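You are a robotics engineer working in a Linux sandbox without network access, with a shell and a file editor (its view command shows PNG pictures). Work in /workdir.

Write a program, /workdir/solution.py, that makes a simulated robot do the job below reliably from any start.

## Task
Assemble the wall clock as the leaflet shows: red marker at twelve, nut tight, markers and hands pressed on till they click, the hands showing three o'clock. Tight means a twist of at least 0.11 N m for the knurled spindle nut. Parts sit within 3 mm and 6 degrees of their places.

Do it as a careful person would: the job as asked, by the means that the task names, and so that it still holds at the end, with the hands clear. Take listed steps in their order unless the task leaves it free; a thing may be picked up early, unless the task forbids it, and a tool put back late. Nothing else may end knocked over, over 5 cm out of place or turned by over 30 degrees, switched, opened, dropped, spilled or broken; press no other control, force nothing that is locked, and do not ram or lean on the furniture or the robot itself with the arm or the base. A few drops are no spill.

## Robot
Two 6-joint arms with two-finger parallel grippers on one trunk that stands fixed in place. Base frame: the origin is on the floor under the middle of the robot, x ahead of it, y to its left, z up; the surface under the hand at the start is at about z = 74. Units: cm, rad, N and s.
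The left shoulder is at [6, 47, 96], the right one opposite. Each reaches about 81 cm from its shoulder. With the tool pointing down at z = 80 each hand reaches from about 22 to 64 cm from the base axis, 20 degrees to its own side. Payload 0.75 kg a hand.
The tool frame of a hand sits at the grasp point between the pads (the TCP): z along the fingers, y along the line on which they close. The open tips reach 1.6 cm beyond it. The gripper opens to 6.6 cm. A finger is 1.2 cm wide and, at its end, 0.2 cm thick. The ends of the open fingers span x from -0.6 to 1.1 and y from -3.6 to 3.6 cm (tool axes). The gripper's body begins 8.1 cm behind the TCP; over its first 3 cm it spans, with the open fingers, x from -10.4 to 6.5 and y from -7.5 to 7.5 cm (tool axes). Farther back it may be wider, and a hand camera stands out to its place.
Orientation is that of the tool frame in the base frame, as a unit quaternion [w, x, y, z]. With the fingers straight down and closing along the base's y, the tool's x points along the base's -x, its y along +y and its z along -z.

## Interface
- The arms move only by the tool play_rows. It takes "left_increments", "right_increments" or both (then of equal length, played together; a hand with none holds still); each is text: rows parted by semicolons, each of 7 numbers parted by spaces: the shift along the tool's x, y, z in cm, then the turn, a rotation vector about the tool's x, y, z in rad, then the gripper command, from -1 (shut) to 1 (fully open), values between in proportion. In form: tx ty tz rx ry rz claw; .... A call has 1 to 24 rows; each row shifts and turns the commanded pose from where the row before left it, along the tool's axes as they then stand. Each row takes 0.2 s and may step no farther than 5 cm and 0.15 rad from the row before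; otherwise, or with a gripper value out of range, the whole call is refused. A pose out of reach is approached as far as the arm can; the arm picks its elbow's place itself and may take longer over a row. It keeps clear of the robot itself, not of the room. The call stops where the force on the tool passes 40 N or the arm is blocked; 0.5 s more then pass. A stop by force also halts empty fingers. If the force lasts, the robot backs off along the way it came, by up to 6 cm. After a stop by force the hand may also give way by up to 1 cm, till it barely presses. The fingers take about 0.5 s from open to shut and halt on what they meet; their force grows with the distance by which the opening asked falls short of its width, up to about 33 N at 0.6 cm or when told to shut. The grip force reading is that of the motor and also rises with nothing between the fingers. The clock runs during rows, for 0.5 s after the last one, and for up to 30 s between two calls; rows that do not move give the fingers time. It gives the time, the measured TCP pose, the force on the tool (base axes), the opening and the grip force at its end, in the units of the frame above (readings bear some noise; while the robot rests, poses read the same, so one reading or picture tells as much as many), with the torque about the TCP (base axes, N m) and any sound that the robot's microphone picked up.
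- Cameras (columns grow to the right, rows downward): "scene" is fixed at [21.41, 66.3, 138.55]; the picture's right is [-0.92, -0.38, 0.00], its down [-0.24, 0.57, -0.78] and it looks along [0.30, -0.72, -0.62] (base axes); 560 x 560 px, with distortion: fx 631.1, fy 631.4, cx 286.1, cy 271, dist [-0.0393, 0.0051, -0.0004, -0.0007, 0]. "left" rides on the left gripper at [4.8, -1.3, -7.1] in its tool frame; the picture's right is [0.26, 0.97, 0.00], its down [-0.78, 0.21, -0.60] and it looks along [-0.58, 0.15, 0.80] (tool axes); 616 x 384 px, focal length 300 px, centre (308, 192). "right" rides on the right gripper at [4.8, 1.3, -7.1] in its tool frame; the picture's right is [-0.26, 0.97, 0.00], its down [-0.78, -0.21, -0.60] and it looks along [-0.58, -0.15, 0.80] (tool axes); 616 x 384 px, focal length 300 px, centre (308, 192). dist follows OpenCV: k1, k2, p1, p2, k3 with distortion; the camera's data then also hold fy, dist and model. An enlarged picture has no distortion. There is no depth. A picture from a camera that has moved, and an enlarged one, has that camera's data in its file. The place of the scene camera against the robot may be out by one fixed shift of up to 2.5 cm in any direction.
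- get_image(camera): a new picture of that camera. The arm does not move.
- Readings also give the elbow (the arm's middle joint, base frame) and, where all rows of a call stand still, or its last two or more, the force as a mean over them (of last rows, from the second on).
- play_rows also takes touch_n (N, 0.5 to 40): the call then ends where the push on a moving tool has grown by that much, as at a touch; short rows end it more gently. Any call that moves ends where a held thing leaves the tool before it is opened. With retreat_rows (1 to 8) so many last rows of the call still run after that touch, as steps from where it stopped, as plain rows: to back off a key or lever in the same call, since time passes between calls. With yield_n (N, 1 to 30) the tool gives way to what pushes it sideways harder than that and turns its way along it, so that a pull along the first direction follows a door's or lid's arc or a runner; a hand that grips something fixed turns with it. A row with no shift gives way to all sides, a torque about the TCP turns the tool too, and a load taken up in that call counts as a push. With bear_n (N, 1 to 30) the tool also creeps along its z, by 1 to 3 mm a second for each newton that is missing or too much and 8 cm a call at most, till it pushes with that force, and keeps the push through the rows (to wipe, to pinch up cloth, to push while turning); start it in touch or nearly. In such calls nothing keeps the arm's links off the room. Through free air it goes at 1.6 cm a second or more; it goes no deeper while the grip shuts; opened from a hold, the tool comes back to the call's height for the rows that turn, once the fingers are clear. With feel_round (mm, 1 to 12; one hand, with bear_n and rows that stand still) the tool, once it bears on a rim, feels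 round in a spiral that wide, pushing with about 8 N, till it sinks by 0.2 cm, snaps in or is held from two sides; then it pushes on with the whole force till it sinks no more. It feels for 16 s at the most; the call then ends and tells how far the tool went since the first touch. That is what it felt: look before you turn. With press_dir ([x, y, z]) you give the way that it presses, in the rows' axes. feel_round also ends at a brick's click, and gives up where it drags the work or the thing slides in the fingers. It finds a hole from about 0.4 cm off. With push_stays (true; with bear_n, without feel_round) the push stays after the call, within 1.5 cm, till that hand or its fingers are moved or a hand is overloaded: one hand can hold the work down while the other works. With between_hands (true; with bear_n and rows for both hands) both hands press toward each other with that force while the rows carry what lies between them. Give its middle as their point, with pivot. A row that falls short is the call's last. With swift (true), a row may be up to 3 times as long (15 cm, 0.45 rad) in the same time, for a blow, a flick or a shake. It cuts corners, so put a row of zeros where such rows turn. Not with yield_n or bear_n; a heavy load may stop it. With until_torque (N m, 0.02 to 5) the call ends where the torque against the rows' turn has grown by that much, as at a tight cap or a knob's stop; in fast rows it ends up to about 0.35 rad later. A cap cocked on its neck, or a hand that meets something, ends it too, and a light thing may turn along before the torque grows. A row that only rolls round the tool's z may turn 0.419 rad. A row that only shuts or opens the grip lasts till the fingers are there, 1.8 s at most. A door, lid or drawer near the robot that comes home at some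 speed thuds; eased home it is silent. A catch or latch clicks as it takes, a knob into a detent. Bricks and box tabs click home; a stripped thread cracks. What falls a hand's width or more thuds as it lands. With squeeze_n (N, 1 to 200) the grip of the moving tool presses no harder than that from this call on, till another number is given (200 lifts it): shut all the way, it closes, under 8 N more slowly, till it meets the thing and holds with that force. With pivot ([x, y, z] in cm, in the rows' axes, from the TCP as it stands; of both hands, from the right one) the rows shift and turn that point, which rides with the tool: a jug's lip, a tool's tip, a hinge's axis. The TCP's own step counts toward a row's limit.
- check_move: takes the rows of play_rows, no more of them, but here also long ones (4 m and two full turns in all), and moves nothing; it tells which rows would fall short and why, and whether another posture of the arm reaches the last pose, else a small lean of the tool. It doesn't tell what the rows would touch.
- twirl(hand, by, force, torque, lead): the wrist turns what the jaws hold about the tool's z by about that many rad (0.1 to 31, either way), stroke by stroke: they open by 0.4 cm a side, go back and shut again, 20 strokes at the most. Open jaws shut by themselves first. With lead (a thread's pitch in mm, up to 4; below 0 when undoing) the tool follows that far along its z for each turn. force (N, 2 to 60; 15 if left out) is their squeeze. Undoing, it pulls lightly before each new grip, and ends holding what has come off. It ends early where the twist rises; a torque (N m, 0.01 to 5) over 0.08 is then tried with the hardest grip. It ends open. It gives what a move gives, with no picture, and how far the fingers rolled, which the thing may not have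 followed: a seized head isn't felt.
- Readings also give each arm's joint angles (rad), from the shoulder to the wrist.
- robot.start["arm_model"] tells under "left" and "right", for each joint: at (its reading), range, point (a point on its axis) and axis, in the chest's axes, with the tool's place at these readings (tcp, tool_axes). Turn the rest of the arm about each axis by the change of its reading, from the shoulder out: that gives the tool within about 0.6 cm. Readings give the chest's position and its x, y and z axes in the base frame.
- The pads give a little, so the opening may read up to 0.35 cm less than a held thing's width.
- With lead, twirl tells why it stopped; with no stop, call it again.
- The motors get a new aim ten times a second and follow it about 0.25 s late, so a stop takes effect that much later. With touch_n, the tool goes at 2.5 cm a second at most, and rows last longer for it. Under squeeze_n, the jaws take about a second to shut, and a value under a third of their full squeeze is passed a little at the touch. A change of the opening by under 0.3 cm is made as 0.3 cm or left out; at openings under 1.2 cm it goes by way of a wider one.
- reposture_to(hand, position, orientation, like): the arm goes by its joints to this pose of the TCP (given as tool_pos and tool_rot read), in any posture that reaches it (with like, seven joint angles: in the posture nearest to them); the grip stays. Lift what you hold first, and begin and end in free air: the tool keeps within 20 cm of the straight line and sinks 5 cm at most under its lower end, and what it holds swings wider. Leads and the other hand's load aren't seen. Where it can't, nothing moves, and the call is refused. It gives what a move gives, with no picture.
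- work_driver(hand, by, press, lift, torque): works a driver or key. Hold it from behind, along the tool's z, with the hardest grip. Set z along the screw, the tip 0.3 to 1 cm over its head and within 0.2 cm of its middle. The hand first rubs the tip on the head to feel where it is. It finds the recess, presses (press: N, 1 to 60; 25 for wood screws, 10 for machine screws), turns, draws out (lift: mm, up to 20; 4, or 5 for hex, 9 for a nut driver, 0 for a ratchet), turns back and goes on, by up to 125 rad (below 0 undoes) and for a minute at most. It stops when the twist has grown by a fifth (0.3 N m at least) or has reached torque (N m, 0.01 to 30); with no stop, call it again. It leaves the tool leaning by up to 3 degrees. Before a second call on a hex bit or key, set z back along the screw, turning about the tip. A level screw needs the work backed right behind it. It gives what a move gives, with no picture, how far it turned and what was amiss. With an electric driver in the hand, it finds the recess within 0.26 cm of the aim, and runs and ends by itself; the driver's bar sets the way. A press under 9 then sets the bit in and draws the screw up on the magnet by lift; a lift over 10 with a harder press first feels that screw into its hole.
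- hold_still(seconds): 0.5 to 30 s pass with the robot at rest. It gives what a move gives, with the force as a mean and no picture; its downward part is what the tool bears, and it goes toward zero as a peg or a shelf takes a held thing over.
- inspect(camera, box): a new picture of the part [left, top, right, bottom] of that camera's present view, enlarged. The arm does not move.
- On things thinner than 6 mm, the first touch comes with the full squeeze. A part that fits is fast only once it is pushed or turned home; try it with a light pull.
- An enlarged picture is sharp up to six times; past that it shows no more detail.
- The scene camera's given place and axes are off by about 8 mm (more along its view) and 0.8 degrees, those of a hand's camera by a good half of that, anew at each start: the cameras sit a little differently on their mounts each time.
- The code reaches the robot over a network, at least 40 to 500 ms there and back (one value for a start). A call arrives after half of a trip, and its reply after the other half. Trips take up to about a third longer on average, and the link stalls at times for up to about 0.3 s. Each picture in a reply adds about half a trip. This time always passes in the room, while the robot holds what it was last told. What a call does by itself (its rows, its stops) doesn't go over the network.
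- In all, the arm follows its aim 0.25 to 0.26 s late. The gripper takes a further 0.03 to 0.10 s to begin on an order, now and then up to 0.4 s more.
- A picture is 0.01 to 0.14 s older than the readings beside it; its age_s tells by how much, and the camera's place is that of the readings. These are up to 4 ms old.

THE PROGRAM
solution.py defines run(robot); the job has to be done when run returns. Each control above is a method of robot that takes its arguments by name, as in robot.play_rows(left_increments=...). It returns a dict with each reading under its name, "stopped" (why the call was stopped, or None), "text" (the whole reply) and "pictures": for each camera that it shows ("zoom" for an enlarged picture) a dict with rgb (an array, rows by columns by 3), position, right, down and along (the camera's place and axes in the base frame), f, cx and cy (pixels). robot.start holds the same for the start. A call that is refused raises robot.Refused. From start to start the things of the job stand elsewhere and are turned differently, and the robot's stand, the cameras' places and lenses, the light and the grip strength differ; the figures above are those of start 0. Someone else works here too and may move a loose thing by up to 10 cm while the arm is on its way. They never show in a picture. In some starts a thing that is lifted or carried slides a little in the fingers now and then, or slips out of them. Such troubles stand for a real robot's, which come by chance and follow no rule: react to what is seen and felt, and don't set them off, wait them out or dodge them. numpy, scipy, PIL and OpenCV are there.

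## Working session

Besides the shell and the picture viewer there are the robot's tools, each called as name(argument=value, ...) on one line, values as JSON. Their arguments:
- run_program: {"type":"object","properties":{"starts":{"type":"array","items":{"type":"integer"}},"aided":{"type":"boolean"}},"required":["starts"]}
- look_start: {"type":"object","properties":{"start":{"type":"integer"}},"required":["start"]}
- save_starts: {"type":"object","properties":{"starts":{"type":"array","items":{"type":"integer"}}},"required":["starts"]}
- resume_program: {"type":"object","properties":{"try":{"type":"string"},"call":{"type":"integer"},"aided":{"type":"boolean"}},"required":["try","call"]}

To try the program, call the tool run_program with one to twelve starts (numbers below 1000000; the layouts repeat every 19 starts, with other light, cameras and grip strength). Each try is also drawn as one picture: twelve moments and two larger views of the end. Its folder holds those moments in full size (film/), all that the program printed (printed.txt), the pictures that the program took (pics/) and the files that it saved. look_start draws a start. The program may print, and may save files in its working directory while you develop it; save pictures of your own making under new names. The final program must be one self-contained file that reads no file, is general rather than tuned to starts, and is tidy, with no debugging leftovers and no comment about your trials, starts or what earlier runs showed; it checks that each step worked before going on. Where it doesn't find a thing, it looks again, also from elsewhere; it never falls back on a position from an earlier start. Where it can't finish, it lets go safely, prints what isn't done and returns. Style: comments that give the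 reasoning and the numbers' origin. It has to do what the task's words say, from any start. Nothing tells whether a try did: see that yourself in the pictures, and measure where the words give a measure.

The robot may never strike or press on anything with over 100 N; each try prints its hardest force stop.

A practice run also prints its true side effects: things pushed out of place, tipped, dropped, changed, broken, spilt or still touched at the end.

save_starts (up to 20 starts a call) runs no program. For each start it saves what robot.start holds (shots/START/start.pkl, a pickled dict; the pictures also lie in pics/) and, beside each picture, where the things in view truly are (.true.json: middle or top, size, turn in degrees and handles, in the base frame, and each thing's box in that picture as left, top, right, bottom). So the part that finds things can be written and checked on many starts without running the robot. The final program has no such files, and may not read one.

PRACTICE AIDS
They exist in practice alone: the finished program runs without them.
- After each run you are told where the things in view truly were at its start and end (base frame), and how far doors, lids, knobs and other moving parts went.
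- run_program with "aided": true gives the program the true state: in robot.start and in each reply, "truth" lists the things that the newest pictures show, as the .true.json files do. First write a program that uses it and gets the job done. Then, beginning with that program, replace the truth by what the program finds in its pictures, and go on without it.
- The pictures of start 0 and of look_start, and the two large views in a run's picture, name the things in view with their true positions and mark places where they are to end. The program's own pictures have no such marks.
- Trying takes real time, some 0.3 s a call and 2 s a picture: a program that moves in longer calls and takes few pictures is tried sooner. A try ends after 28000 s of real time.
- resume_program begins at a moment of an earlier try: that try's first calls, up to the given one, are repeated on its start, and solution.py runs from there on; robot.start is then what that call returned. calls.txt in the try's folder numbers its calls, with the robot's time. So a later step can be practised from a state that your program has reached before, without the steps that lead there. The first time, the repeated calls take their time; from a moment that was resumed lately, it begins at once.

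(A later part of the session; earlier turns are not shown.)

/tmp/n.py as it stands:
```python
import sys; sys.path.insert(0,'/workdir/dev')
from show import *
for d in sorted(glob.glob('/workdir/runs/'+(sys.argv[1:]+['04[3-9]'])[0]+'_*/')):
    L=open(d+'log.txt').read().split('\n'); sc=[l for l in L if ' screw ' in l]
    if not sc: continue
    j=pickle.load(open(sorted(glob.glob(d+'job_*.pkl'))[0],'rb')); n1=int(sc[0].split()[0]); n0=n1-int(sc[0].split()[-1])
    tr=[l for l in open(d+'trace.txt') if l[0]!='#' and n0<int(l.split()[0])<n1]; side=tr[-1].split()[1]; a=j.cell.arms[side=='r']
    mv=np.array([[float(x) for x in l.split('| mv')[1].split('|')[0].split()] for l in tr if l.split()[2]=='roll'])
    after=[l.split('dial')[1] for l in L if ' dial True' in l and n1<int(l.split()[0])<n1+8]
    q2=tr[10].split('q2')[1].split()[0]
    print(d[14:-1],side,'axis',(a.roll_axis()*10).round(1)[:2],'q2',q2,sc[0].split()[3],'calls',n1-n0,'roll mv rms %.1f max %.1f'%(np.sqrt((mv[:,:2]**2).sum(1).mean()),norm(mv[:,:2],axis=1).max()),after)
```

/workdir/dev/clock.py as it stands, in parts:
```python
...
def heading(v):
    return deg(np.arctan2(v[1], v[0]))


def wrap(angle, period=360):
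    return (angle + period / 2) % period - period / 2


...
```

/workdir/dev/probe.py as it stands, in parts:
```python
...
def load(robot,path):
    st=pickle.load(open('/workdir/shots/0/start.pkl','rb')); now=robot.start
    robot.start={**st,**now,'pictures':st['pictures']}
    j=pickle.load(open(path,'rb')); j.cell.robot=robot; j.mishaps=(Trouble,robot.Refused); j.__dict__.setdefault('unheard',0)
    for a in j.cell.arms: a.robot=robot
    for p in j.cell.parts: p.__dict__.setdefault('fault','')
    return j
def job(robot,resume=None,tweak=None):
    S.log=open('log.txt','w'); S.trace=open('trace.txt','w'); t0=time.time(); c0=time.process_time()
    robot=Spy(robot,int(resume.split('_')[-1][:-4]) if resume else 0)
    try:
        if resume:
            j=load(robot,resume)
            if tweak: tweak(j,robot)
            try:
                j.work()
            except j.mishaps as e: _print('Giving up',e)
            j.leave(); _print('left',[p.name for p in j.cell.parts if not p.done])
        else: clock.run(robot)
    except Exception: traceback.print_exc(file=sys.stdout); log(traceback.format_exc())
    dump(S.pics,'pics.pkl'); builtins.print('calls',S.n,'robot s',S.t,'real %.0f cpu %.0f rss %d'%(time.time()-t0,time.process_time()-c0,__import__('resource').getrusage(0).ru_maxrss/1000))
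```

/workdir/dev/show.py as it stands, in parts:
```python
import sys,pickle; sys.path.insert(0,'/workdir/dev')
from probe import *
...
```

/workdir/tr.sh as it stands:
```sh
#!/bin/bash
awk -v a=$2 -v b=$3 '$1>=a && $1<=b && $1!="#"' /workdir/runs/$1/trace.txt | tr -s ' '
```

```bash
cd /workdir; grep -n "TEXT" runs/048_*/log.txt | cut -c1-220; python3 /tmp/n.py 048; for s in 73 61; do echo == $s; sed -n '/FIT black hour hand/,$p' runs/048_start$s/log.txt | cut -c1-150; done; grep -h -B12 -A3 "stopped.*force" runs/048_start73/log.txt runs/048_start61/log.txt | cut -c1-170
```

```text
runs/048_start60/log.txt:139: 758  993.2    TEXT ['stopped in row 5 (left hand): the held thing left the tool; the commanded pose is now the measured one']
runs/048_start61/log.txt:131: 688 1021.6    TEXT ['stopped in row 1 (right hand): the force on the tool passed its limit at 40 N (the readings are from after the stop); the commanded pose is now the measured one']
runs/048_start73/log.txt:54: 375  641.7    TEXT ['stopped in row 1 (left hand): the force on the tool passed its limit at 40 N (the readings are from after the stop); the commanded pose is now the measured one']
runs/048_start73/log.txt:111: 583  987.5    TEXT ['stopped in row 1 (right hand): the force on the tool passed its limit at 40 N (the readings are from after the stop); the commanded pose is now the measured one']
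048_start57 r axis [-3.3 -0.5] q2 0.80 False calls 112 roll mv rms 1.4 max 6.4 []
048_start60 r axis [-3.4 -0.1] q2 0.98 True calls 111 roll mv rms 1.2 max 3.2 []
048_start61 l axis [-4.  0.] q2 0.95 True calls 81 roll mv rms 1.0 max 1.4 []
048_start64 r axis [-3.7 -0.5] q2 1.01 True calls 94 roll mv rms 1.1 max 2.2 []
048_start68 r axis [-2.9 -0.1] q2 0.83 True calls 95 roll mv rms 1.6 max 6.4 []
048_start73 r axis [-3.4 -0.1] q2 0.91 True calls 96 roll mv rms 1.7 max 3.2 []
048_start75 r axis [-3.5  0. ] q2 0.85 True calls 94 roll mv rms 1.4 max 4.1 []
== 73
 897 1513.1 FIT black hour hand try 1
 897 1513.1   move black hour hand right from [ 60.8 -14.3  75.8] tilt 0 hold -29 
 900 1519.3    see True moved 0 -1 0 1.00 vs truth [-4 -5 -5] tilt 0/0
 913 1537.3    down True [-0.5 -0.3 -0.8] F -9 -5 2 calls 13 q2 1.04
 914 1538.6 !! Trying again (hour hand): the fingers shut to 0.0 cm
 916 1541.9 search [ 61.1  -14.21  76.37] ['black hour hand']
 937 1573.2 searched None 5 views
 937 1573.2    black hour hand       [ 60.8 -14.2  75.8] vs truth [-4 -4 -5] tilt 0/0
 937 1573.2 FIT black hour hand try 2
 937 1573.2   move black hour hand right from [ 60.8 -14.2  75.8] tilt 0 hold 45 
 940 1581.6    see True moved 0 1 0 0.94 vs truth [-4 -3 -5] tilt 0/0
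 950 1595.5    down True [-0.9 -1.  -1.2] F -6 -6 4 calls 10 q2 0.81
 956 1601.8    inhand True [-1.4  0.4  0.9] [ 0.9  0.3 -0.5] 1.00 w 1.26
 966 1616.1    enter [-0.1 -0.2  2.8] F -2 -2 4 pushes 1 calls 10 q2 1.71 q4 0.51 tilt 47 hour 9
 968 1616.1    inhand True [ 0.  -0.  -0.1] [-0.   1.6  0.2] 0.86 w 1.26
 971 1621.1    HEARD ['heard: snap']
 972 1622.4    press True [22] sank 1.6
 978 1630.1    gauge [0.01 0.24] vs truth [0 -2 -5] tilt 0/1
 978 1630.1 FIT teal minute hand try 1
 978 1630.1   move teal minute hand right from [ 60.7 -25.9  75.9] tilt 0 hold 38 
 981 1636.5    see True moved 0 2 0 0.99 no truth
 985 1642.6    down True [-0.8 -0.5  0.2] F -7 -3 3 calls 4 q2 0.98
 992 1653.9    inhand True [-0.6  0.2  1.4] [-1.4  0.4  0.9] 0.89 w 1.29
1002 1668.5    enter [ 0.1 -0.2  2.8] F 2 4 6 pushes 4 calls 10 q2 1.38 q4 0.89 tilt 37 hour 6
1004 1668.5    inhand True [-0.  -0.1  0. ] [ 1.  -0.1 -1.1] 0.88 w 1.29
1007 1673.3    HEARD ['heard: snap']
1008 1674.4    press True [22] sank 1.6
1014 1681.2    gauge [ 0.01 -0.21] no truth
1015 1687.1 !! The clock is assembled and shows three o'clock.
== 61
 890 1325.4 FIT black hour hand try 1
 890 1325.4   move black hour hand right from [ 62.5 -10.9  76.2] tilt 0 hold 38 stopover [ 58.3 -14.7  74.8] tilt 0
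 894 1336.5    see True moved 1 0 0 0.96 vs truth [3 5 -1] tilt 0/0
 899 1342.5    down True [-0.7 -1.4 -1.3] F -3 -2 2 calls 5 q2 0.98
 904 1349.7    inhand True [-0.5  0.  -2.2] [-18.8  -7.1 -26.1] 1.00 w 1.3
 904 1349.7 !! Trying again (hour hand): it has turned in the fingers
 907 1352.5    inhand True [ 0.6  0.1 -1. ] [ 0.3  1.2 -0.9] 1.00 w 1.3
 918 1366.8 FIT black hour hand try 2
 918 1366.8   move black hour hand right from [ 57.8 -19.2  75.2] tilt 0 hold 20 
 921 1370.7    see True moved 1 2 0 0.92 vs truth [3 6 -1] tilt 0/0
 927 1378.2    down True [0.4 1.6 0.9] F 0 -1 6 calls 6 q2 1.22
 933 1383.9    inhand True [-0.1 -0.5 -4.8] [ -1.3 -10.6   0.2] 0.98 w 1.3
 937 1386.8    inhand True [ 0.   0.1 -0. ] [ 0.3 -0.4 -0.2] 1.00 w 1.3
 951 1401.8    enter [0.5 0.4 4.4] F -2 -3 4 pushes 0 calls 14 q2 0.94 q4 1.14 tilt 9 hour 10
 953 1401.8    inhand True [-0. -0. -0.] [-0.9  0.2  0.1] 0.93 w 1.27
 956 1405.8    HEARD ['heard: snap']
 957 1406.7    press True [22] sank 4.1
 963 1412.7    gauge [ 0.1  -2.01] vs truth [0 3 0] tilt 1/2
 963 1412.7 FIT teal minute hand try 1
 963 1412.7   move teal minute hand right from [ 62.8 -22.5  76.4] tilt 0 hold -45 
 966 1418.7    see True moved 0 4 0 0.98 no truth
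 970 1424.0    down True [ 0.3 -0.2  0.2] F -12 -1 3 calls 4 q2 0.90
 977 1434.3    inhand True [-0.3 -0.  -4.2] [ 3.1 -0.1  0.6] 0.98 w 1.3
 988 1446.9    enter [0.7 0.1 2.4] F -2 -3 4 pushes 0 calls 11 q2 0.99 q4 1.27 tilt 48 hour 1
 990 1446.9    inhand True [-0.   0.1 -0.2] [ 2.8 -0.6  3. ] 0.96 w 1.3
 995 1451.0    inhand True [ 0.7  0.  -1.4] [-0.5  0.6  1. ] 0.97 w 1.3
1007 1464.1    enter [ 0.4 -0.3  2.8] F -2 -10 4 pushes 0 calls 12 q2 1.06 q4 1.20 tilt 47 hour 1
1009 1464.1    inhand True [ 0.1  0.1 -0.1] [-0.3 -0.2 -0.1] 0.98 w 1.3
1011 1467.0    HEARD ['heard: snap']
1012 1467.9    press True [18] sank 0.8
1018 1474.0    gauge [0.01 0.92] no truth
1019 1479.1 !! The clock is assembled and shows three o'clock.
 328  563.6 FIT blue square marker try 1
 328  563.6   move blue square marker left from [39.5 19.4 75.2] tilt 89 hold -89 stopover [37.9 25.8 75.2] tilt 90
 332  575.9    see True moved 1 1 0 1.00 vs truth [0 -2 -5] tilt 89/90
 336  581.9    down True [1.1 0.4 1.1] F 0 0 2 calls 4 q2 1.73
 340  588.0    inhand True [ 0.1  0.3 -1.1] [-0.1  1.1  0.1] 0.96 w 1.68
 346  597.0   move blue square marker left from [38.  26.5 75.2] tilt 90 hold 50 
 350  606.1    see True moved -1 -1 0 1.00 vs truth [1 -2 -6] tilt 89/90
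 354  612.0    down True [ 1.4 -0.6  1.2] F -3 1 3 calls 4 q2 2.15
 360  622.7    inhand True [ 2.2  0.2 -1.9] [ 1.3 -0.5  0.2] 1.00 w 1.68
 370  635.7    enter [ 0.9 -0.8  2.6] F -1 3 5 pushes 0 calls 10 q2 1.90 q4 0.40 tilt 49 hour 9
 373  639.6    HEARD ['heard: snap']
 374  640.6    press True [22] sank 6.4
 375  641.7    TEXT ['stopped in row 1 (left hand): the force on the tool passed its limit at 40 N (the readings are from after the stop); the commanded pose is now the m
 376  643.8 FIT yellow square marker try 1
 376  643.8   move yellow square marker left from [54.3 27.8 75.2] tilt 90 hold 90 stopover [52.9 35.1 75.2] tilt 90
 381  653.5    see True moved -1 0 1 0.88 vs truth [0 -3 -4] tilt 90/90
--
 534  902.7 FIT black round marker try 1
 534  902.7   move black round marker right from [ 38.1 -25.5  75.1] tilt 89 hold -110 stopover [ 38.1 -32.4  75.1] tilt 90
 538  915.0    see True moved -1 3 0 0.91 vs truth [-4 -2 -6] tilt 89/90
 542  921.4    down True [-1.   0.2  0.5] F -2 -1 3 calls 4 q2 1.60
 546  927.2    inhand True [-0.7 -0.1  0.8] [-0.  -2.8  0.1] 1.00 w 1.46
 553  937.9   move black round marker right from [ 37.9 -33.   75.1] tilt 90 hold 45 
 557  946.2    see True moved 3 -1 0 0.88 vs truth [-6 -1 -6] tilt 90/90
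 561  952.6    down True [-0.1  0.1  1. ] F -5 1 6 calls 4 q2 2.41
 567  966.4    inhand True [ 1.1 -0.1 -0.3] [-0.2  0.3  0.1] 1.00 w 1.46
 575  977.4    enter [-0.1  1.1  2.2] F -3 -1 3 pushes 0 calls 8 q2 1.54 q4 0.79 tilt 45 hour 10
 581  985.2    HEARD ['heard: snap']
 582  986.5    press True [31] sank 7.0
 583  987.5    TEXT ['stopped in row 1 (right hand): the force on the tool passed its limit at 40 N (the readings are from after the stop); the commanded pose is now the 
 584  989.6 FIT black round marker try 1
 584  989.6   move black round marker left from [45.5 31.4 75.1] tilt 90 hold -130 stopover [39.6 29.7 75.1] tilt 90
 589 1005.7    see True moved -2 -2 0 0.74 vs truth [1 -4 -6] tilt 90/90
--
 641  954.0 FIT black round marker try 1
 641  954.0   move black round marker right from [ 57.7 -27.8  75.6] tilt 89 hold 90 stopover [ 41.7 -33.9  75.6] tilt 90
 645  965.3    see True moved -2 3 0 0.97 vs truth [3 5 -1] tilt 89/90
 653  975.4    down True [0.3 0.7 0.3] F 0 0 2 calls 8 q2 1.02
 657  980.8    inhand True [ 0.3 -0.2 -2.2] [ 0.1 -0.9  0.3] 1.00 w 1.46
 663  988.9   move black round marker right from [ 42.4 -34.3  75.6] tilt 90 hold 45 
 666  992.6    see True moved 2 4 0 0.82 vs truth [2 4 -1] tilt 90/90
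 671  998.8    down True [0.2 0.8 2.1] F -13 0 12 calls 5 q2 1.46
 677 1009.0    inhand True [ 2.4 -0.  -3.1] [-0.3 -0.1  0.4] 0.89 w 1.46
 683 1016.3    enter [-0.4  0.7  3.5] F -3 -3 3 pushes 0 calls 6 q2 1.43 q4 0.82 tilt 44 hour 1
 686 1019.7    HEARD ['heard: snap']
 687 1020.6    press True [22] sank 6.3
 688 1021.6    TEXT ['stopped in row 1 (right hand): the force on the tool passed its limit at 40 N (the readings are from after the stop); the commanded pose is now the 
 689 1023.5 FIT black round marker try 1
 689 1023.5   move black round marker left from [55.4 25.1 75.6] tilt 89 hold 90 stopover [56.5 24.3 75.6] tilt 90
 694 1035.0    see True moved -2 -2 0 0.91 vs truth [-2 5 -1] tilt 89/90
```

```bash
cd /workdir; ./tr.sh 048_start73 369 377 | cut -c1-170; ./tr.sh 048_start73 579 584 | cut -c1-170;  ./tr.sh 048_start61 682 689 | cut -c1-170; ./tr.sh 048_start73 900 915 | cut -c1-170; python3 - <<'EOF'
import glob,numpy as np
# force after opening the fingers, by the tilt of the hold
R=[]
for f in glob.glob('/workdir/runs/04[3-8]_*/trace.txt'):
    L=open(f).read().split('\n')
    for i,l in enumerate(L):
        if l.startswith('#') and ' press True' in l and ' enter ' in ''.join(L[i-14:i]):
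            en=[m for m in L[i-14:i] if ' enter ' in m][-1]
            o=[m for m in L[i+1:i+4] if 'open_to' in m]
            if o: F=[float(x) for x in o[0].split('| F')[1].split('q2')[0].split()]; R.append([int(en.split()[-3]),np.linalg.norm(F),float(l.split()[-1])])
R=np.array(R); print(len(R),np.percentile(R[:,1],[50,90,99,100]))
for a,b in ((0,30),(30,42),(42,60)): m=(R[:,0]>=a)&(R[:,0]<b); print(a,m.sum(),np.percentile(R[m,1],[50,90,100]).round(),np.percentile(R[m,2],[50,90,100]))
EOF
```

```text
 369 l follow cmd -1 0 -5 | mv 0 0 -2 | dqc 0 12 -1 -5 4 | lag -3 0 -1 2 5 -4 | F 0 2 6 q2 1.90 z 78.00 w 1.68 tq -0.08 
 370 l follow cmd -1 1 -3 | mv 0 0 -3 | dqc 0 6 -1 4 0 | lag -3 -1 3 -1 7 -1 | F -1 3 5 q2 1.90 z 77.74 w 1.68 tq -0.03 
 371 l push cmd -3 6 -14 | mv 0 0 -3 | dqc 1 20 8 3 -4 | lag -2 13 14 -1 3 0 | F 1 -1 10 q2 1.91 z 77.47 w 1.68 tq -0.09 
 372 l push cmd -2 3 -9 | mv 0 0 -2 | dqc 0 14 3 1 -3 | lag -2 21 19 -3 -2 4 | F 4 -6 12 q2 1.91 z 77.23 w 1.68 tq -0.22 
 373 l push cmd -1 3 -9 | mv 0 0 -2 | dqc 2 15 1 0 -3 | lag 0 32 21 -5 -5 1 | F 0 -2 14 q2 1.91 z 77.04 w 1.68 tq -0.17 snap
 374 l ease cmd 7 -13 27 | mv 0 0 1 | dqc 0 -37 -21 5 5 | lag -2 -5 5 -26 0 30 | F -4 10 11 q2 1.89 z 77.10 w 1.68 tq -0.00 
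 375 l open_to cmd -1 -1 -1 | mv -1 -1 1 | dqc 1 2 -7 42 -1 | lag 0 0 0 0 0 0 | F -1 0 3 q2 1.88 z 77.23 w 2.69 tq -0.06 
 376 l lift cmd 3 -5 57 | mv 4 -4 46 | dqc 0 -128 7 157 -32 | lag -2 -24 3 17 -3 -12 | F 5 -6 -6 q2 1.89 z 81.89 w 2.69 tq 0.05 
 377 l open_to cmd 0 0 0 | mv -1 1 -1 | dqc 0 0 0 0 0 | lag -3 -23 1 7 -2 -4 | F 2 -6 -4 q2 1.89 z 81.81 w 3.28 tq 0.03 
 579 r push cmd -2 -3 -9 | mv 0 0 -1 | dqc 1 15 2 -2 -3 | lag -2 50 5 -31 2 16 | F -1 0 23 q2 1.54 z 77.16 w 1.46 tq 0.19 
 580 r push cmd -2 -2 -6 | mv 0 0 0 | dqc 1 10 3 -3 0 | lag -1 58 8 -37 2 16 | F -1 0 26 q2 1.54 z 77.14 w 1.46 tq 0.23 
 581 r push cmd -3 -2 -6 | mv -1 0 -1 | dqc 1 10 3 -3 0 | lag -2 68 9 -38 4 13 | F -3 -2 28 q2 1.55 z 77.06 w 1.46 tq 0.12 snap
 582 r ease cmd 12 17 45 | mv 1 0 0 | dqc 2 -73 -9 38 -4 | lag 2 -6 1 -3 -4 6 | F -2 -5 11 q2 1.54 z 77.11 w 1.46 tq 0.14 
 583 r open_to cmd -1 0 -1 | mv -1 1 2 | dqc 0 2 -2 -2 5 | lag 0 0 0 0 0 0 | F -2 -3 4 q2 1.54 z 77.28 w 2.46 tq 0.04 
 584 r lift cmd 4 5 58 | mv 4 3 41 | dqc 0 -116 4 -54 25 | lag 1 -31 1 -4 8 -3 | F 5 5 -4 q2 1.54 z 81.37 w 2.46 tq -0.01 
 682 r follow cmd 0 0 -5 | mv 0 1 -3 | dqc 0 10 -1 5 -5 | lag 3 -8 4 3 -6 -7 | F -1 -2 3 q2 1.44 z 78.50 w 1.46 tq 0.04 
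 683 r follow cmd 0 -1 -5 | mv 0 0 -4 | dqc 0 10 -1 -1 -6 | lag 3 -8 9 2 -13 -7 | F -3 -3 3 q2 1.44 z 78.09 w 1.46 tq 0.05 
 684 r push cmd -6 -6 -16 | mv 0 0 -3 | dqc 2 24 8 -8 1 | lag 5 10 17 -11 -7 -1 | F -2 -2 12 q2 1.45 z 77.76 w 1.46 tq 0.12 
 685 r push cmd -3 -3 -9 | mv -1 0 -4 | dqc 1 13 4 -4 1 | lag 4 16 20 -19 -3 4 | F 5 5 12 q2 1.45 z 77.39 w 1.46 tq 0.16 
 686 r push cmd 1 -3 -9 | mv 0 0 -1 | dqc -4 15 1 -2 -5 | lag 0 29 21 -23 -8 2 | F 1 1 18 q2 1.46 z 77.30 w 1.48 tq 0.13 snap
 687 r ease cmd 7 13 27 | mv 1 0 2 | dqc 0 -34 -21 23 8 | lag 2 -6 7 3 -8 -6 | F -6 -12 12 q2 1.43 z 77.46 w 1.48 tq -0.01 
 688 r open_to cmd 1 0 -1 | mv 0 1 1 | dqc -2 7 -10 -1 10 | lag 0 0 0 0 0 0 | F -3 -1 1 q2 1.43 z 77.53 w 2.47 tq -0.03 
 689 r lift cmd 4 5 59 | mv 3 4 46 | dqc 0 -115 5 -44 31 | lag 0 -26 2 -8 3 8 | F 5 6 -4 q2 1.43 z 82.15 w 2.47 tq -0.03 
 901 r follow cmd 3 -1 -12 | mv 4 0 -13 | dqc -3 21 6 19 -36 | lag -1 -6 1 1 -8 2 | F 4 1 3 q2 1.03 z 78.90 w 2.27 tq 0.04 
 902 r follow cmd -1 -1 -17 | mv -1 -2 -16 | dqc 0 26 5 6 -18 | lag -1 -2 -6 1 0 0 | F 3 2 3 q2 1.03 z 77.31 w 2.27 tq -0.01 
 903 r follow cmd 0 1 -7 | mv 0 0 -7 | dqc 0 12 1 12 -12 | lag -2 0 -9 9 3 -8 | F 4 2 3 q2 1.04 z 76.58 w 2.27 tq 0.03 
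 904 r follow cmd 0 1 -5 | mv -2 1 -8 | dqc 0 10 0 11 -11 | lag -1 -5 -10 3 -1 -3 | F -5 -2 3 q2 1.04 z 75.79 w 2.27 tq 0.01 
 905 r follow cmd 2 0 1 | mv 1 0 0 | dqc 0 0 0 0 -10 | lag -2 -6 -10 2 -7 1 | F -5 -2 4 q2 1.04 z 75.76 w 2.27 tq 0.02 
 906 r follow cmd 1 0 14 | mv 2 -1 10 | dqc 0 -24 -5 -18 24 | lag -1 -12 -15 -6 11 9 | F -6 -2 2 q2 1.03 z 76.78 w 2.27 tq -0.01 
 907 r follow cmd -1 0 -8 | mv 0 0 -2 | dqc 0 13 1 9 -7 | lag -2 -3 -13 2 9 3 | F 0 0 3 q2 1.03 z 76.56 w 2.27 tq 0.01 
 908 r follow cmd -1 0 -6 | mv -3 -1 -8 | dqc 0 9 0 5 -1 | lag -1 -7 -13 2 1 1 | F -9 -4 3 q2 1.03 z 75.76 w 2.27 tq 0.03 
 909 r follow cmd 2 1 1 | mv 2 1 0 | dqc 0 0 0 6 -11 | lag 0 -9 -9 5 -4 -4 | F -7 -4 3 q2 1.03 z 75.77 w 2.27 tq -0.03 
 910 r follow cmd -1 0 14 | mv 1 0 13 | dqc 1 -26 -1 -18 26 | lag 0 -11 -12 2 10 2 | F 5 2 1 q2 1.03 z 77.06 w 2.27 tq -0.03 
 911 r follow cmd -1 0 -5 | mv -1 1 -2 | dqc 0 8 1 7 -3 | lag 0 -7 -11 -1 3 2 | F -10 -5 2 q2 1.03 z 76.84 w 2.27 tq -0.02 
 912 r follow cmd 1 0 -8 | mv -1 -1 -8 | dqc 0 14 1 4 -16 | lag 1 -6 -9 0 -8 4 | F -7 -4 3 q2 1.03 z 76.06 w 2.27 tq 0.01 
 913 r follow cmd 2 0 1 | mv 1 0 -1 | dqc 0 0 0 1 -9 | lag 1 -9 -8 0 -10 2 | F -9 -5 2 q2 1.03 z 75.96 w 2.27 tq -0.00 
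 914 r open_to cmd 0 0 0 | mv 2 1 4 | dqc 0 0 0 0 0 | lag 0 -3 -9 -1 -2 -2 | F -5 -3 6 q2 1.03 z 76.37 w 0.00 tq -0.02 
 915 r open_to cmd 0 0 0 | mv 0 -1 -2 | dqc 0 0 0 0 0 | lag 2 -8 -6 -2 -3 2 | F -5 -2 3 q2 1.03 z 76.17 w 2.21 tq 0.01 
384 [ 3.67360433  7.81024968 13.02770936 15.09966887]
0 144 [ 4.  7. 15.] [2.85 4.37 8.2 ]
30 20 [ 3.  9. 10.] [2.1  4.11 4.4 ]
42 220 [ 4.  8. 15.] [2.5  5.11 8.3 ]
```

```bash
cd /workdir; cat > /tmp/hg.py <<'EOF'
import sys; sys.path.insert(0,'/workdir/dev')
from show import *
for d in sorted(glob.glob('/workdir/runs/04[1-8]_*/')):
    if not os.path.exists(d+'pics.pkl'): continue
    L=open(d+'trace.txt').read().split('\n'); P=pickle.load(open(d+'pics.pkl','rb'))
    for i,l in enumerate(L):
        if l.startswith('#') and ' move ' in l and ' hand ' in l:
            seg=[]
            for m in L[i+1:]:
                if m.startswith('#') and (' move ' in m or 'FIT' in m): break
                seg.append(m)
            k=[k for k,m in enumerate(seg) if m.startswith('#') and ' down ' in m]
            if not k or 'open_to' not in seg[k[0]+1]: continue
            o=seg[k[0]+1]; n=int(o.split()[0]); ih=[m for m in seg if 'inhand' in m]
            hp=[x for x in P if x[1]=='hand' and n<x[0]<n+12]
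            yaw=wrap(heading(inv(hp[0][4])[:2,1])-90) if hp else 999
            if abs(wrap(yaw,180))<20: continue
            H=inv(hp[0][4]) if hp else np.eye(4)
            print(d[14:-1],l.split()[3][0],'yaw %4d'%yaw,'hold',l.split('hold')[1].split()[0],'down',re.findall(r'\[.*?\]',seg[k[0]])[0],'mv',o.split('| mv')[1].split('|')[0].split(),o[o.index('q2'):],'tip z %.2f'%H[2,3],re.findall(r'\[.*?\]',ih[0])[0] if ih else '')
EOF
python3 /tmp/hg.py
```

```text
041_start0 h yaw   90 hold 20 down [ 0.1  0.9 -0.5] mv ['1', '0', '0'] q2 1.00 z 76.31 w 1.27 tq 0.01  tip z 0.53 [ 0.2  0.3 -0.5]
041_start10 h yaw   75 hold 20 down [-0.7 -0.7 -1.5] mv ['1', '0', '0'] q2 1.03 z 76.25 w 1.26 tq -0.05  tip z 0.57 [0.4 0.1 0.1]
041_start11 h yaw   92 hold 20 down [0.7 0.3 0.6] mv ['0', '0', '-1'] q2 1.02 z 76.51 w 1.27 tq -0.08  tip z 0.61 [-0.1  0.1 -0.5]
041_start2 h yaw   91 hold 20 down [-0.8 -0.2 -0.4] mv ['1', '0', '0'] q2 1.00 z 76.34 w 1.27 tq 0.03  tip z 0.52 [-0.4  0.4 -0.8]
041_start5 h yaw   74 hold 20 down [-0.2  0.2 -0. ] mv ['0', '0', '0'] q2 1.03 z 76.39 w 1.26 tq -0.04  tip z 0.53 [-0.1  0.1 -1. ]
043_start12 h yaw   98 hold 20 down [ 1.5  0.1 -1.9] mv ['0', '1', '1'] q2 1.10 z 76.48 w 1.27 tq -0.04  tip z 0.45 [ 0.3  0.  -0.8]
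043_start16 h yaw  999 hold -29 down [ 0.1 -0.8 -1.5] mv ['0', '-3', '0'] q2 1.04 z 75.97 w 1.06 tq 0.07  tip z 0.00 
043_start16 h yaw   43 hold 38 down [ 0.8  1.1 -0.2] mv ['-1', '-1', '-1'] q2 1.01 z 76.04 w 1.25 tq -0.05  tip z 0.76 [0.2 0.2 0.5]
043_start17 h yaw   74 hold 20 down [-0.1 -0.3  1.1] mv ['0', '1', '-1'] q2 1.08 z 76.22 w 1.27 tq 0.05  tip z 0.49 [ 0.3  0.  -1.8]
043_start18 h yaw   91 hold 20 down [ 0.6 -0.3 -0.7] mv ['0', '1', '0'] q2 1.02 z 76.28 w 1.27 tq 0.03  tip z 0.54 [-0.4  0.  -0.2]
043_start4 h yaw  123 hold -45 down [-1.1 -0.6 -1.3] mv ['1', '0', '0'] q2 1.10 z 76.66 w 1.27 tq 0.04  tip z 0.69 [-0.4  0.  -0.3]
043_start4 m yaw  152 hold -45 down [ 0.  -0.3 -0. ] mv ['0', '0', '0'] q2 0.89 z 76.52 w 1.32 tq -0.05  tip z 0.49 [-0.2  0.1 -4.3]
043_start6 h yaw   59 hold 29 down [0.8 0.9 0.7] mv ['0', '0', '-1'] q2 1.07 z 76.56 w 1.28 tq -0.02  tip z 0.61 [-0.1  0.3 -1.6]
044_start1 h yaw   92 hold 20 down [-0.1  1.1 -0.6] mv ['0', '-1', '0'] q2 1.06 z 76.36 w 1.30 tq -0.04  tip z 0.42 [-0.3 -0.2 -1.7]
044_start14 h yaw  106 hold -20 down [ 0.1 -0.3  0.9] mv ['0', '0', '-1'] q2 1.01 z 76.44 w 1.26 tq -0.01  tip z 0.66 [-0.1 -0.1 -0. ]
044_start15 h yaw   44 hold 52 down [-0.9 -1.2 -0.7] mv ['1', '1', '-1'] q2 1.03 z 76.58 w 1.25 tq -0.01  tip z 0.70 [-0.2  0.7 -0.5]
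044_start15 m yaw  122 hold -29 down [-0.7  0.2 -0.2] mv ['0', '0', '0'] q2 1.06 z 76.54 w 1.25 tq 0.03  tip z 0.84 [-0.3  0.   1.6]
044_start3 h yaw   92 hold 29 down [-0.7 -0.6 -0.6] mv ['0', '0', '0'] q2 1.02 z 76.44 w 1.26 tq 0.00  tip z 0.64 [-0.4 -0.1  0.2]
044_start3 m yaw   75 hold 20 down [-0.3 -0.3  0.8] mv ['0', '0', '0'] q2 1.06 z 76.49 w 1.30 tq 0.04  tip z 0.71 [-0.3 -0.1  0.2]
044_start7 h yaw   41 hold 38 down [-1.   0.3 -1.2] mv ['0', '-1', '0'] q2 0.89 z 76.43 w 1.26 tq -0.03  tip z 0.59 [-0.  -0.  -1.1]
044_start7 m yaw   34 hold 29 down [ 0.  -1.5 -0.1] mv ['0', '2', '0'] q2 1.05 z 76.47 w 1.29 tq 0.03  tip z 0.63 [ 0.4  0.1 -1.2]
044_start9 h yaw   77 hold 29 down [-0.3 -0.   0.5] mv ['0', '0', '-1'] q2 1.02 z 76.10 w 1.26 tq -0.00  tip z 0.64 [ 0.1  0.4 -0.3]
045_start21 h yaw   92 hold 20 down [-0.8  0.9 -2.2] mv ['0', '0', '0'] q2 1.01 z 76.11 w 1.28 tq 0.01  tip z 0.39 [ 0.4  0.1 -0.3]
045_start24 h yaw   92 hold 20 down [-0.6 -1.  -0.5] mv ['0', '0', '-2'] q2 1.02 z 76.20 w 1.27 tq -0.05  tip z 0.43 [ 0.2  0.  -0.1]
045_start26 h yaw   44 hold 38 down [-0.9  0.8 -1.3] mv ['0', '-1', '0'] q2 0.91 z 76.39 w 1.26 tq 0.00  tip z 0.47 [ 0.6  0.2 -2. ]
045_start26 m yaw   42 hold 29 down [-0.1  0.1 -1.1] mv ['0', '0', '0'] q2 1.04 z 76.40 w 1.29 tq 0.03  tip z 0.57 [ 0.2 -0.1 -0.8]
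045_start28 h yaw  999 hold 29 down [-0.7  0.7  0.7] mv ['2', '2', '3'] q2 1.01 z 76.57 w 0.00 tq -0.03  tip z 0.00 
045_start28 h yaw  104 hold -45 down [ 0.9  0.4 -1.4] mv ['0', '0', '-1'] q2 1.10 z 76.07 w 1.26 tq 0.02  tip z 0.62 [-0.4  0.3  0.3]
045_start32 h yaw   59 hold 29 down [ 0.4 -0.3 -1.1] mv ['0', '0', '-1'] q2 1.06 z 76.41 w 1.26 tq -0.01  tip z 0.46 [ 0.6  0.3 -1.5]
045_start35 h yaw  115 hold -29 down [-1.5 -0.7 -1.2] mv ['1', '-1', '0'] q2 1.03 z 75.94 w 1.24 tq 0.00  tip z 0.59 [-1.3  0.2  0.6]
048_start57 h yaw   89 hold 20 down [-0.1 -0.1 -0.2] mv ['0', '0', '0'] q2 1.02 z 76.29 w 1.28 tq -0.04  tip z 0.48 [ 0.2  0.3 -0.8]
048_start60 h yaw   85 hold 29 down [ 0.4  0.8 -0.9] mv ['0', '-1', '0'] q2 1.02 z 76.36 w 1.26 tq -0.01  tip z 0.53 [-0.3  0.3 -0.5]
048_start61 h yaw   27 hold 38 down [-0.7 -1.4 -1.3] mv ['-1', '1', '0'] q2 0.98 z 76.34 w 1.30 tq -0.02  tip z 0.35 [-0.5  0.  -2.2]
048_start61 m yaw  152 hold -45 down [ 0.3 -0.2  0.2] mv ['0', '0', '0'] q2 0.90 z 76.55 w 1.30 tq -0.03  tip z 0.47 [-0.3 -0.  -4.2]
048_start64 h yaw   45 hold 38 down [ 0.1 -0.7  1. ] mv ['0', '0', '0'] q2 0.90 z 76.47 w 1.25 tq -0.03  tip z 0.74 [-0.9  0.2 -0. ]
048_start64 m yaw   33 hold 29 down [ 0.2  0.5 -1.2] mv ['0', '0', '0'] q2 1.04 z 76.21 w 1.30 tq -0.00  tip z 0.39 [ 0.2  0.  -1.7]
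048_start68 h yaw   91 hold 20 down [-0.7 -0.3 -1.3] mv ['0', '-1', '0'] q2 1.01 z 76.31 w 1.29 tq -0.04  tip z 0.41 [-0.5  0.2 -0.2]
048_start73 h yaw  999 hold -29 down [-0.5 -0.3 -0.8] mv ['2', '1', '4'] q2 1.03 z 76.37 w 0.00 tq -0.02  tip z 0.00 
048_start75 h yaw   90 hold 20 down [0.3 0.4 0.1] mv ['-1', '0', '-1'] q2 1.02 z 76.22 w 1.27 tq 0.03  tip z 0.46 [ 0.4  0.1 -0.3]
```

```bash
cd /workdir; ls; ls dev dev/src; wc -l dev/src/*.py dev/clock.py; cat dev/build.sh; cat dev/wrapper.py
```

```text
dev
lg.sh
mont.py
pics
runs
shots
solution.py
start0
tr.sh
dev:
__pycache__
base.py
build.sh
cal1.pkl
cal1.py
cal2.py
cal3.py
clock.py
cm.py
ed.py
fingerfit.py
kin.py
probe.py
probe_old.py
show.py
src
src_ctx5
src_ctx6
src_ctx7
src_ctx8
src_ctx9
stiff.py
t1.py
tips.py
tips2.pkl
wrapper.py

dev/src:
10_geometry.py
20_shapes.py
30_view.py
40_arm.py
45_room.py
50_dial.py
55_parts.py
60_cell.py
65_survey.py
70_plan.py
80_carry.py
85_job.py
   104 dev/src/10_geometry.py
    80 dev/src/20_shapes.py
   195 dev/src/30_view.py
   325 dev/src/40_arm.py
    42 dev/src/45_room.py
   145 dev/src/50_dial.py
   141 dev/src/55_parts.py
   223 dev/src/60_cell.py
   129 dev/src/65_survey.py
   133 dev/src/70_plan.py
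   269 dev/src/80_carry.py
   290 dev/src/85_job.py
  2098 dev/clock.py
  4174 total
#!/bin/bash
cd /workdir/dev; python3 - <<'P'
import glob
open('clock.py','w').write('\n\n\n'.join(open(f).read().strip('\n') for f in sorted(glob.glob('src/*.py')))+'\n')
P
python3 -m py_compile clock.py
import sys; sys.path.insert(0,'/workdir/dev')
import probe
def run(robot): probe.job(robot)
```

```bash
cd /workdir; cat dev/src/70_plan.py
```

```text
# --------------------------------------------------------------------------
# Choosing arm, hold and way
# --------------------------------------------------------------------------

HOVER = 4.0                   # the hand comes in from this high above its work
GAP = 0.42                    # between each open finger and the part
# The room that the hand (cm) and the joints (rad) must have. A plan under way is
# not given up for the millimetre or two by which things come out differently.
AMPLY, TIGHTLY, BARELY = (0.08, 0.0), (-0.04, -0.02), (-0.25, -0.04)


class Planner:
    """Weighs the ways to move one part. A cost of 1 is about as bad as one more regrasp."""

    def __init__(self, cell, part, room=AMPLY, without=()):
        self.cell, self.part, (self.least, self.spare) = cell, part, room
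        self.slabs = np.array(cell.obstacles(without=[part, *without]))

    def crowding(self, grip, width):
        """The cost of how close the hand comes to things at this pose."""
        distance = gaps(grip[:3, 3], self.slabs)[0][:, 0]
        beside, over = gaps(apply(grip, finger_skin(width)), self.slabs[distance < 10])
        # The tips are meant to come close to what lies under them.
        room = signed_distance(beside, over + 0.4 * (over.min(1, keepdims=True) > 0.03)).min()
        if room > self.least:
            room = min(room, clearance(apply(grip, BODY), self.slabs[distance < 22]) - 0.3)
        return 3 * max(0.5 - room, 0) if room > self.least else np.inf

    def best(self, arm, hold, poses, limit=np.inf):
        """Of these poses of the part and their like, the cheapest to hold it at, if under `limit`."""
        poses = (np.reshape(poses, (-1, 1, 4, 4)) @ self.part.spins()).reshape(-1, 4, 4)
        grips = poses @ hold
        # The fingers point down to within 60 degrees and close nearly level.
        upright = (grips[:, 2, 2] < -0.5) & (np.abs(grips[:, 2, 1]) < 0.24)
        poses, grips, found = poses[upright], grips[upright], (np.inf, None)
        if len(poses):
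            costs = arm.strain(grips, HOVER, self.spare) + 2 * np.abs(grips[:, 2, 1])
            for k in np.argsort(costs):
                if costs[k] >= limit:
                    break
                cost = costs[k] + self.crowding(grips[k], self.part.grip_width(hold) + 2 * GAP)
                if cost < limit:
                    limit, found = cost, (cost, poses[k])
        return found

    def ways(self, poses, holds):
        """(cost, arm, hold) for each way to have it in hand at one of these poses."""
        # After mishaps some chance enters, or the same way would be tried for ever.
        chance = 0.3 * np.clip(self.part.tries - 2, 0, 3)
        ways = [(self.best(arm, hold, poses)[0] + extra + self.cell.random.uniform(0, chance), arm, hold)
                for arm in self.cell.arms for hold, extra in holds]
        return sorted((way for way in ways if way[0] < np.inf), key=lambda way: way[0])

    def cheapest(self, ways, poses, limit=np.inf):
        """Of `ways`, the one that also serves best at one of these poses."""
        found = (np.inf, None, None)
        for cost, arm, hold in ways:
            if cost < limit:
                cost += self.best(arm, hold, poses, limit - cost)[0]
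                if cost < limit:
                    limit, found = cost, (cost, arm, hold)
        return found

    def free_places(self):
        """Poses, at random, in which the part would rest on one level and well clear of all else."""
        part, supports, random = self.part, self.cell.supports(), self.cell.random
        for x, y, yaw in random.uniform([27, -36, 0], [62, 36, 360], (2500, 3)):
            floor = np.array([x, y, 0])
            floor[2] = ground(floor, supports[:2])
            T = part.lying(floor, yaw)
            beside, over = gaps(part.points(T)[::3], self.slabs)
            inside, outside = beside.max(1) < -1, beside.min(1) > 1
            if (inside & (over.min(1) > -0.01) | outside & (beside.min(1) > 2 * (over.min(1) < 0))).all():
                # Were it moved 10 cm toward the platform, it should still be in reach.
                risk = 0.12 * max(31 - x, 0)
                yield T, risk
                if part.kind in MARKERS:
                    yield from ((pose(floor) @ turn(2, yaw) @ end, risk + 0.4) for end in part.ends())

    def stopover(self, picks, puts, limit=np.inf):
        """The best place to set it down on its way: cost, arm, hold and that place."""
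        found = (np.inf, None, None, None)
        for count, (T, extra) in enumerate(self.free_places()):
            if count > 600 and limit < np.inf:
                break
            extra += 0.005 * norm((T - self.part.pose)[:3, 3])
            cost, arm, hold = self.cheapest(picks, [T], limit - extra - puts[0][0])
            cost += extra
            if cost < limit:
                cost += self.cheapest(puts, [T], limit - cost)[0]
            if cost < limit:
                limit, found = cost, (cost, arm, hold, T)
        return found

    def haven(self, arm, hold):
        """A good place nearby to set down what the arm holds, or None."""
        found = (np.inf, None)
        for T, extra in islice(self.free_places(), 600):
            extra += 0.02 * norm((T - arm.grip())[:3, 3])
            cost, T = self.best(arm, hold, [T], found[0] - extra)
            if T is not None:
                found = (cost + extra, T)
        return found[1]

    def picks(self):
        """The ways to take it from where it is."""
        ways = self.ways([self.part.pose], self.part.holds())
        if self.part.kind in MARKERS and (not ways or ways[0][0] > 1):
            ways += self.ways([self.part.pose], self.part.holds(cramped=True))
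        return sorted(ways, key=lambda way: way[0])[:12]

    def aside(self, picks):
        """A move to any place where it is easy to get at."""
        easy = [(0, arm, hold) for arm in self.cell.arms for hold, _ in self.part.holds()
                if 40 < angle_between(hold[:3, 2], -UP) < 60 and hold[0, 2] > 0]
        return self.stopover(picks, easy) if picks else (np.inf, None, None, None)

    def plan(self, goals):
        """Cost, arm, hold, and a place to stop over at (None if it can go straight to a goal)."""
        # The camera must see under a marker that is to be fitted.
        holds = [(hold, extra) for hold, extra in self.part.holds() if self.part.kind not in MARKERS or hold[0, 2] > 0]
        picks, puts = self.picks(), self.ways(goals, holds)
        if not picks or not puts:
            return np.inf, None, None, None
        direct = self.cheapest(puts, [self.part.pose])
        if direct[0] > 1 + picks[0][0] + puts[0][0]:
            cost, *move = self.stopover(picks, puts, direct[0] - 1)
            if cost < np.inf:
                return cost + 1, *move
        if direct[0] == np.inf:
            cost, *move = self.aside(picks)
            return cost + 2, *move
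        return *direct, None
```

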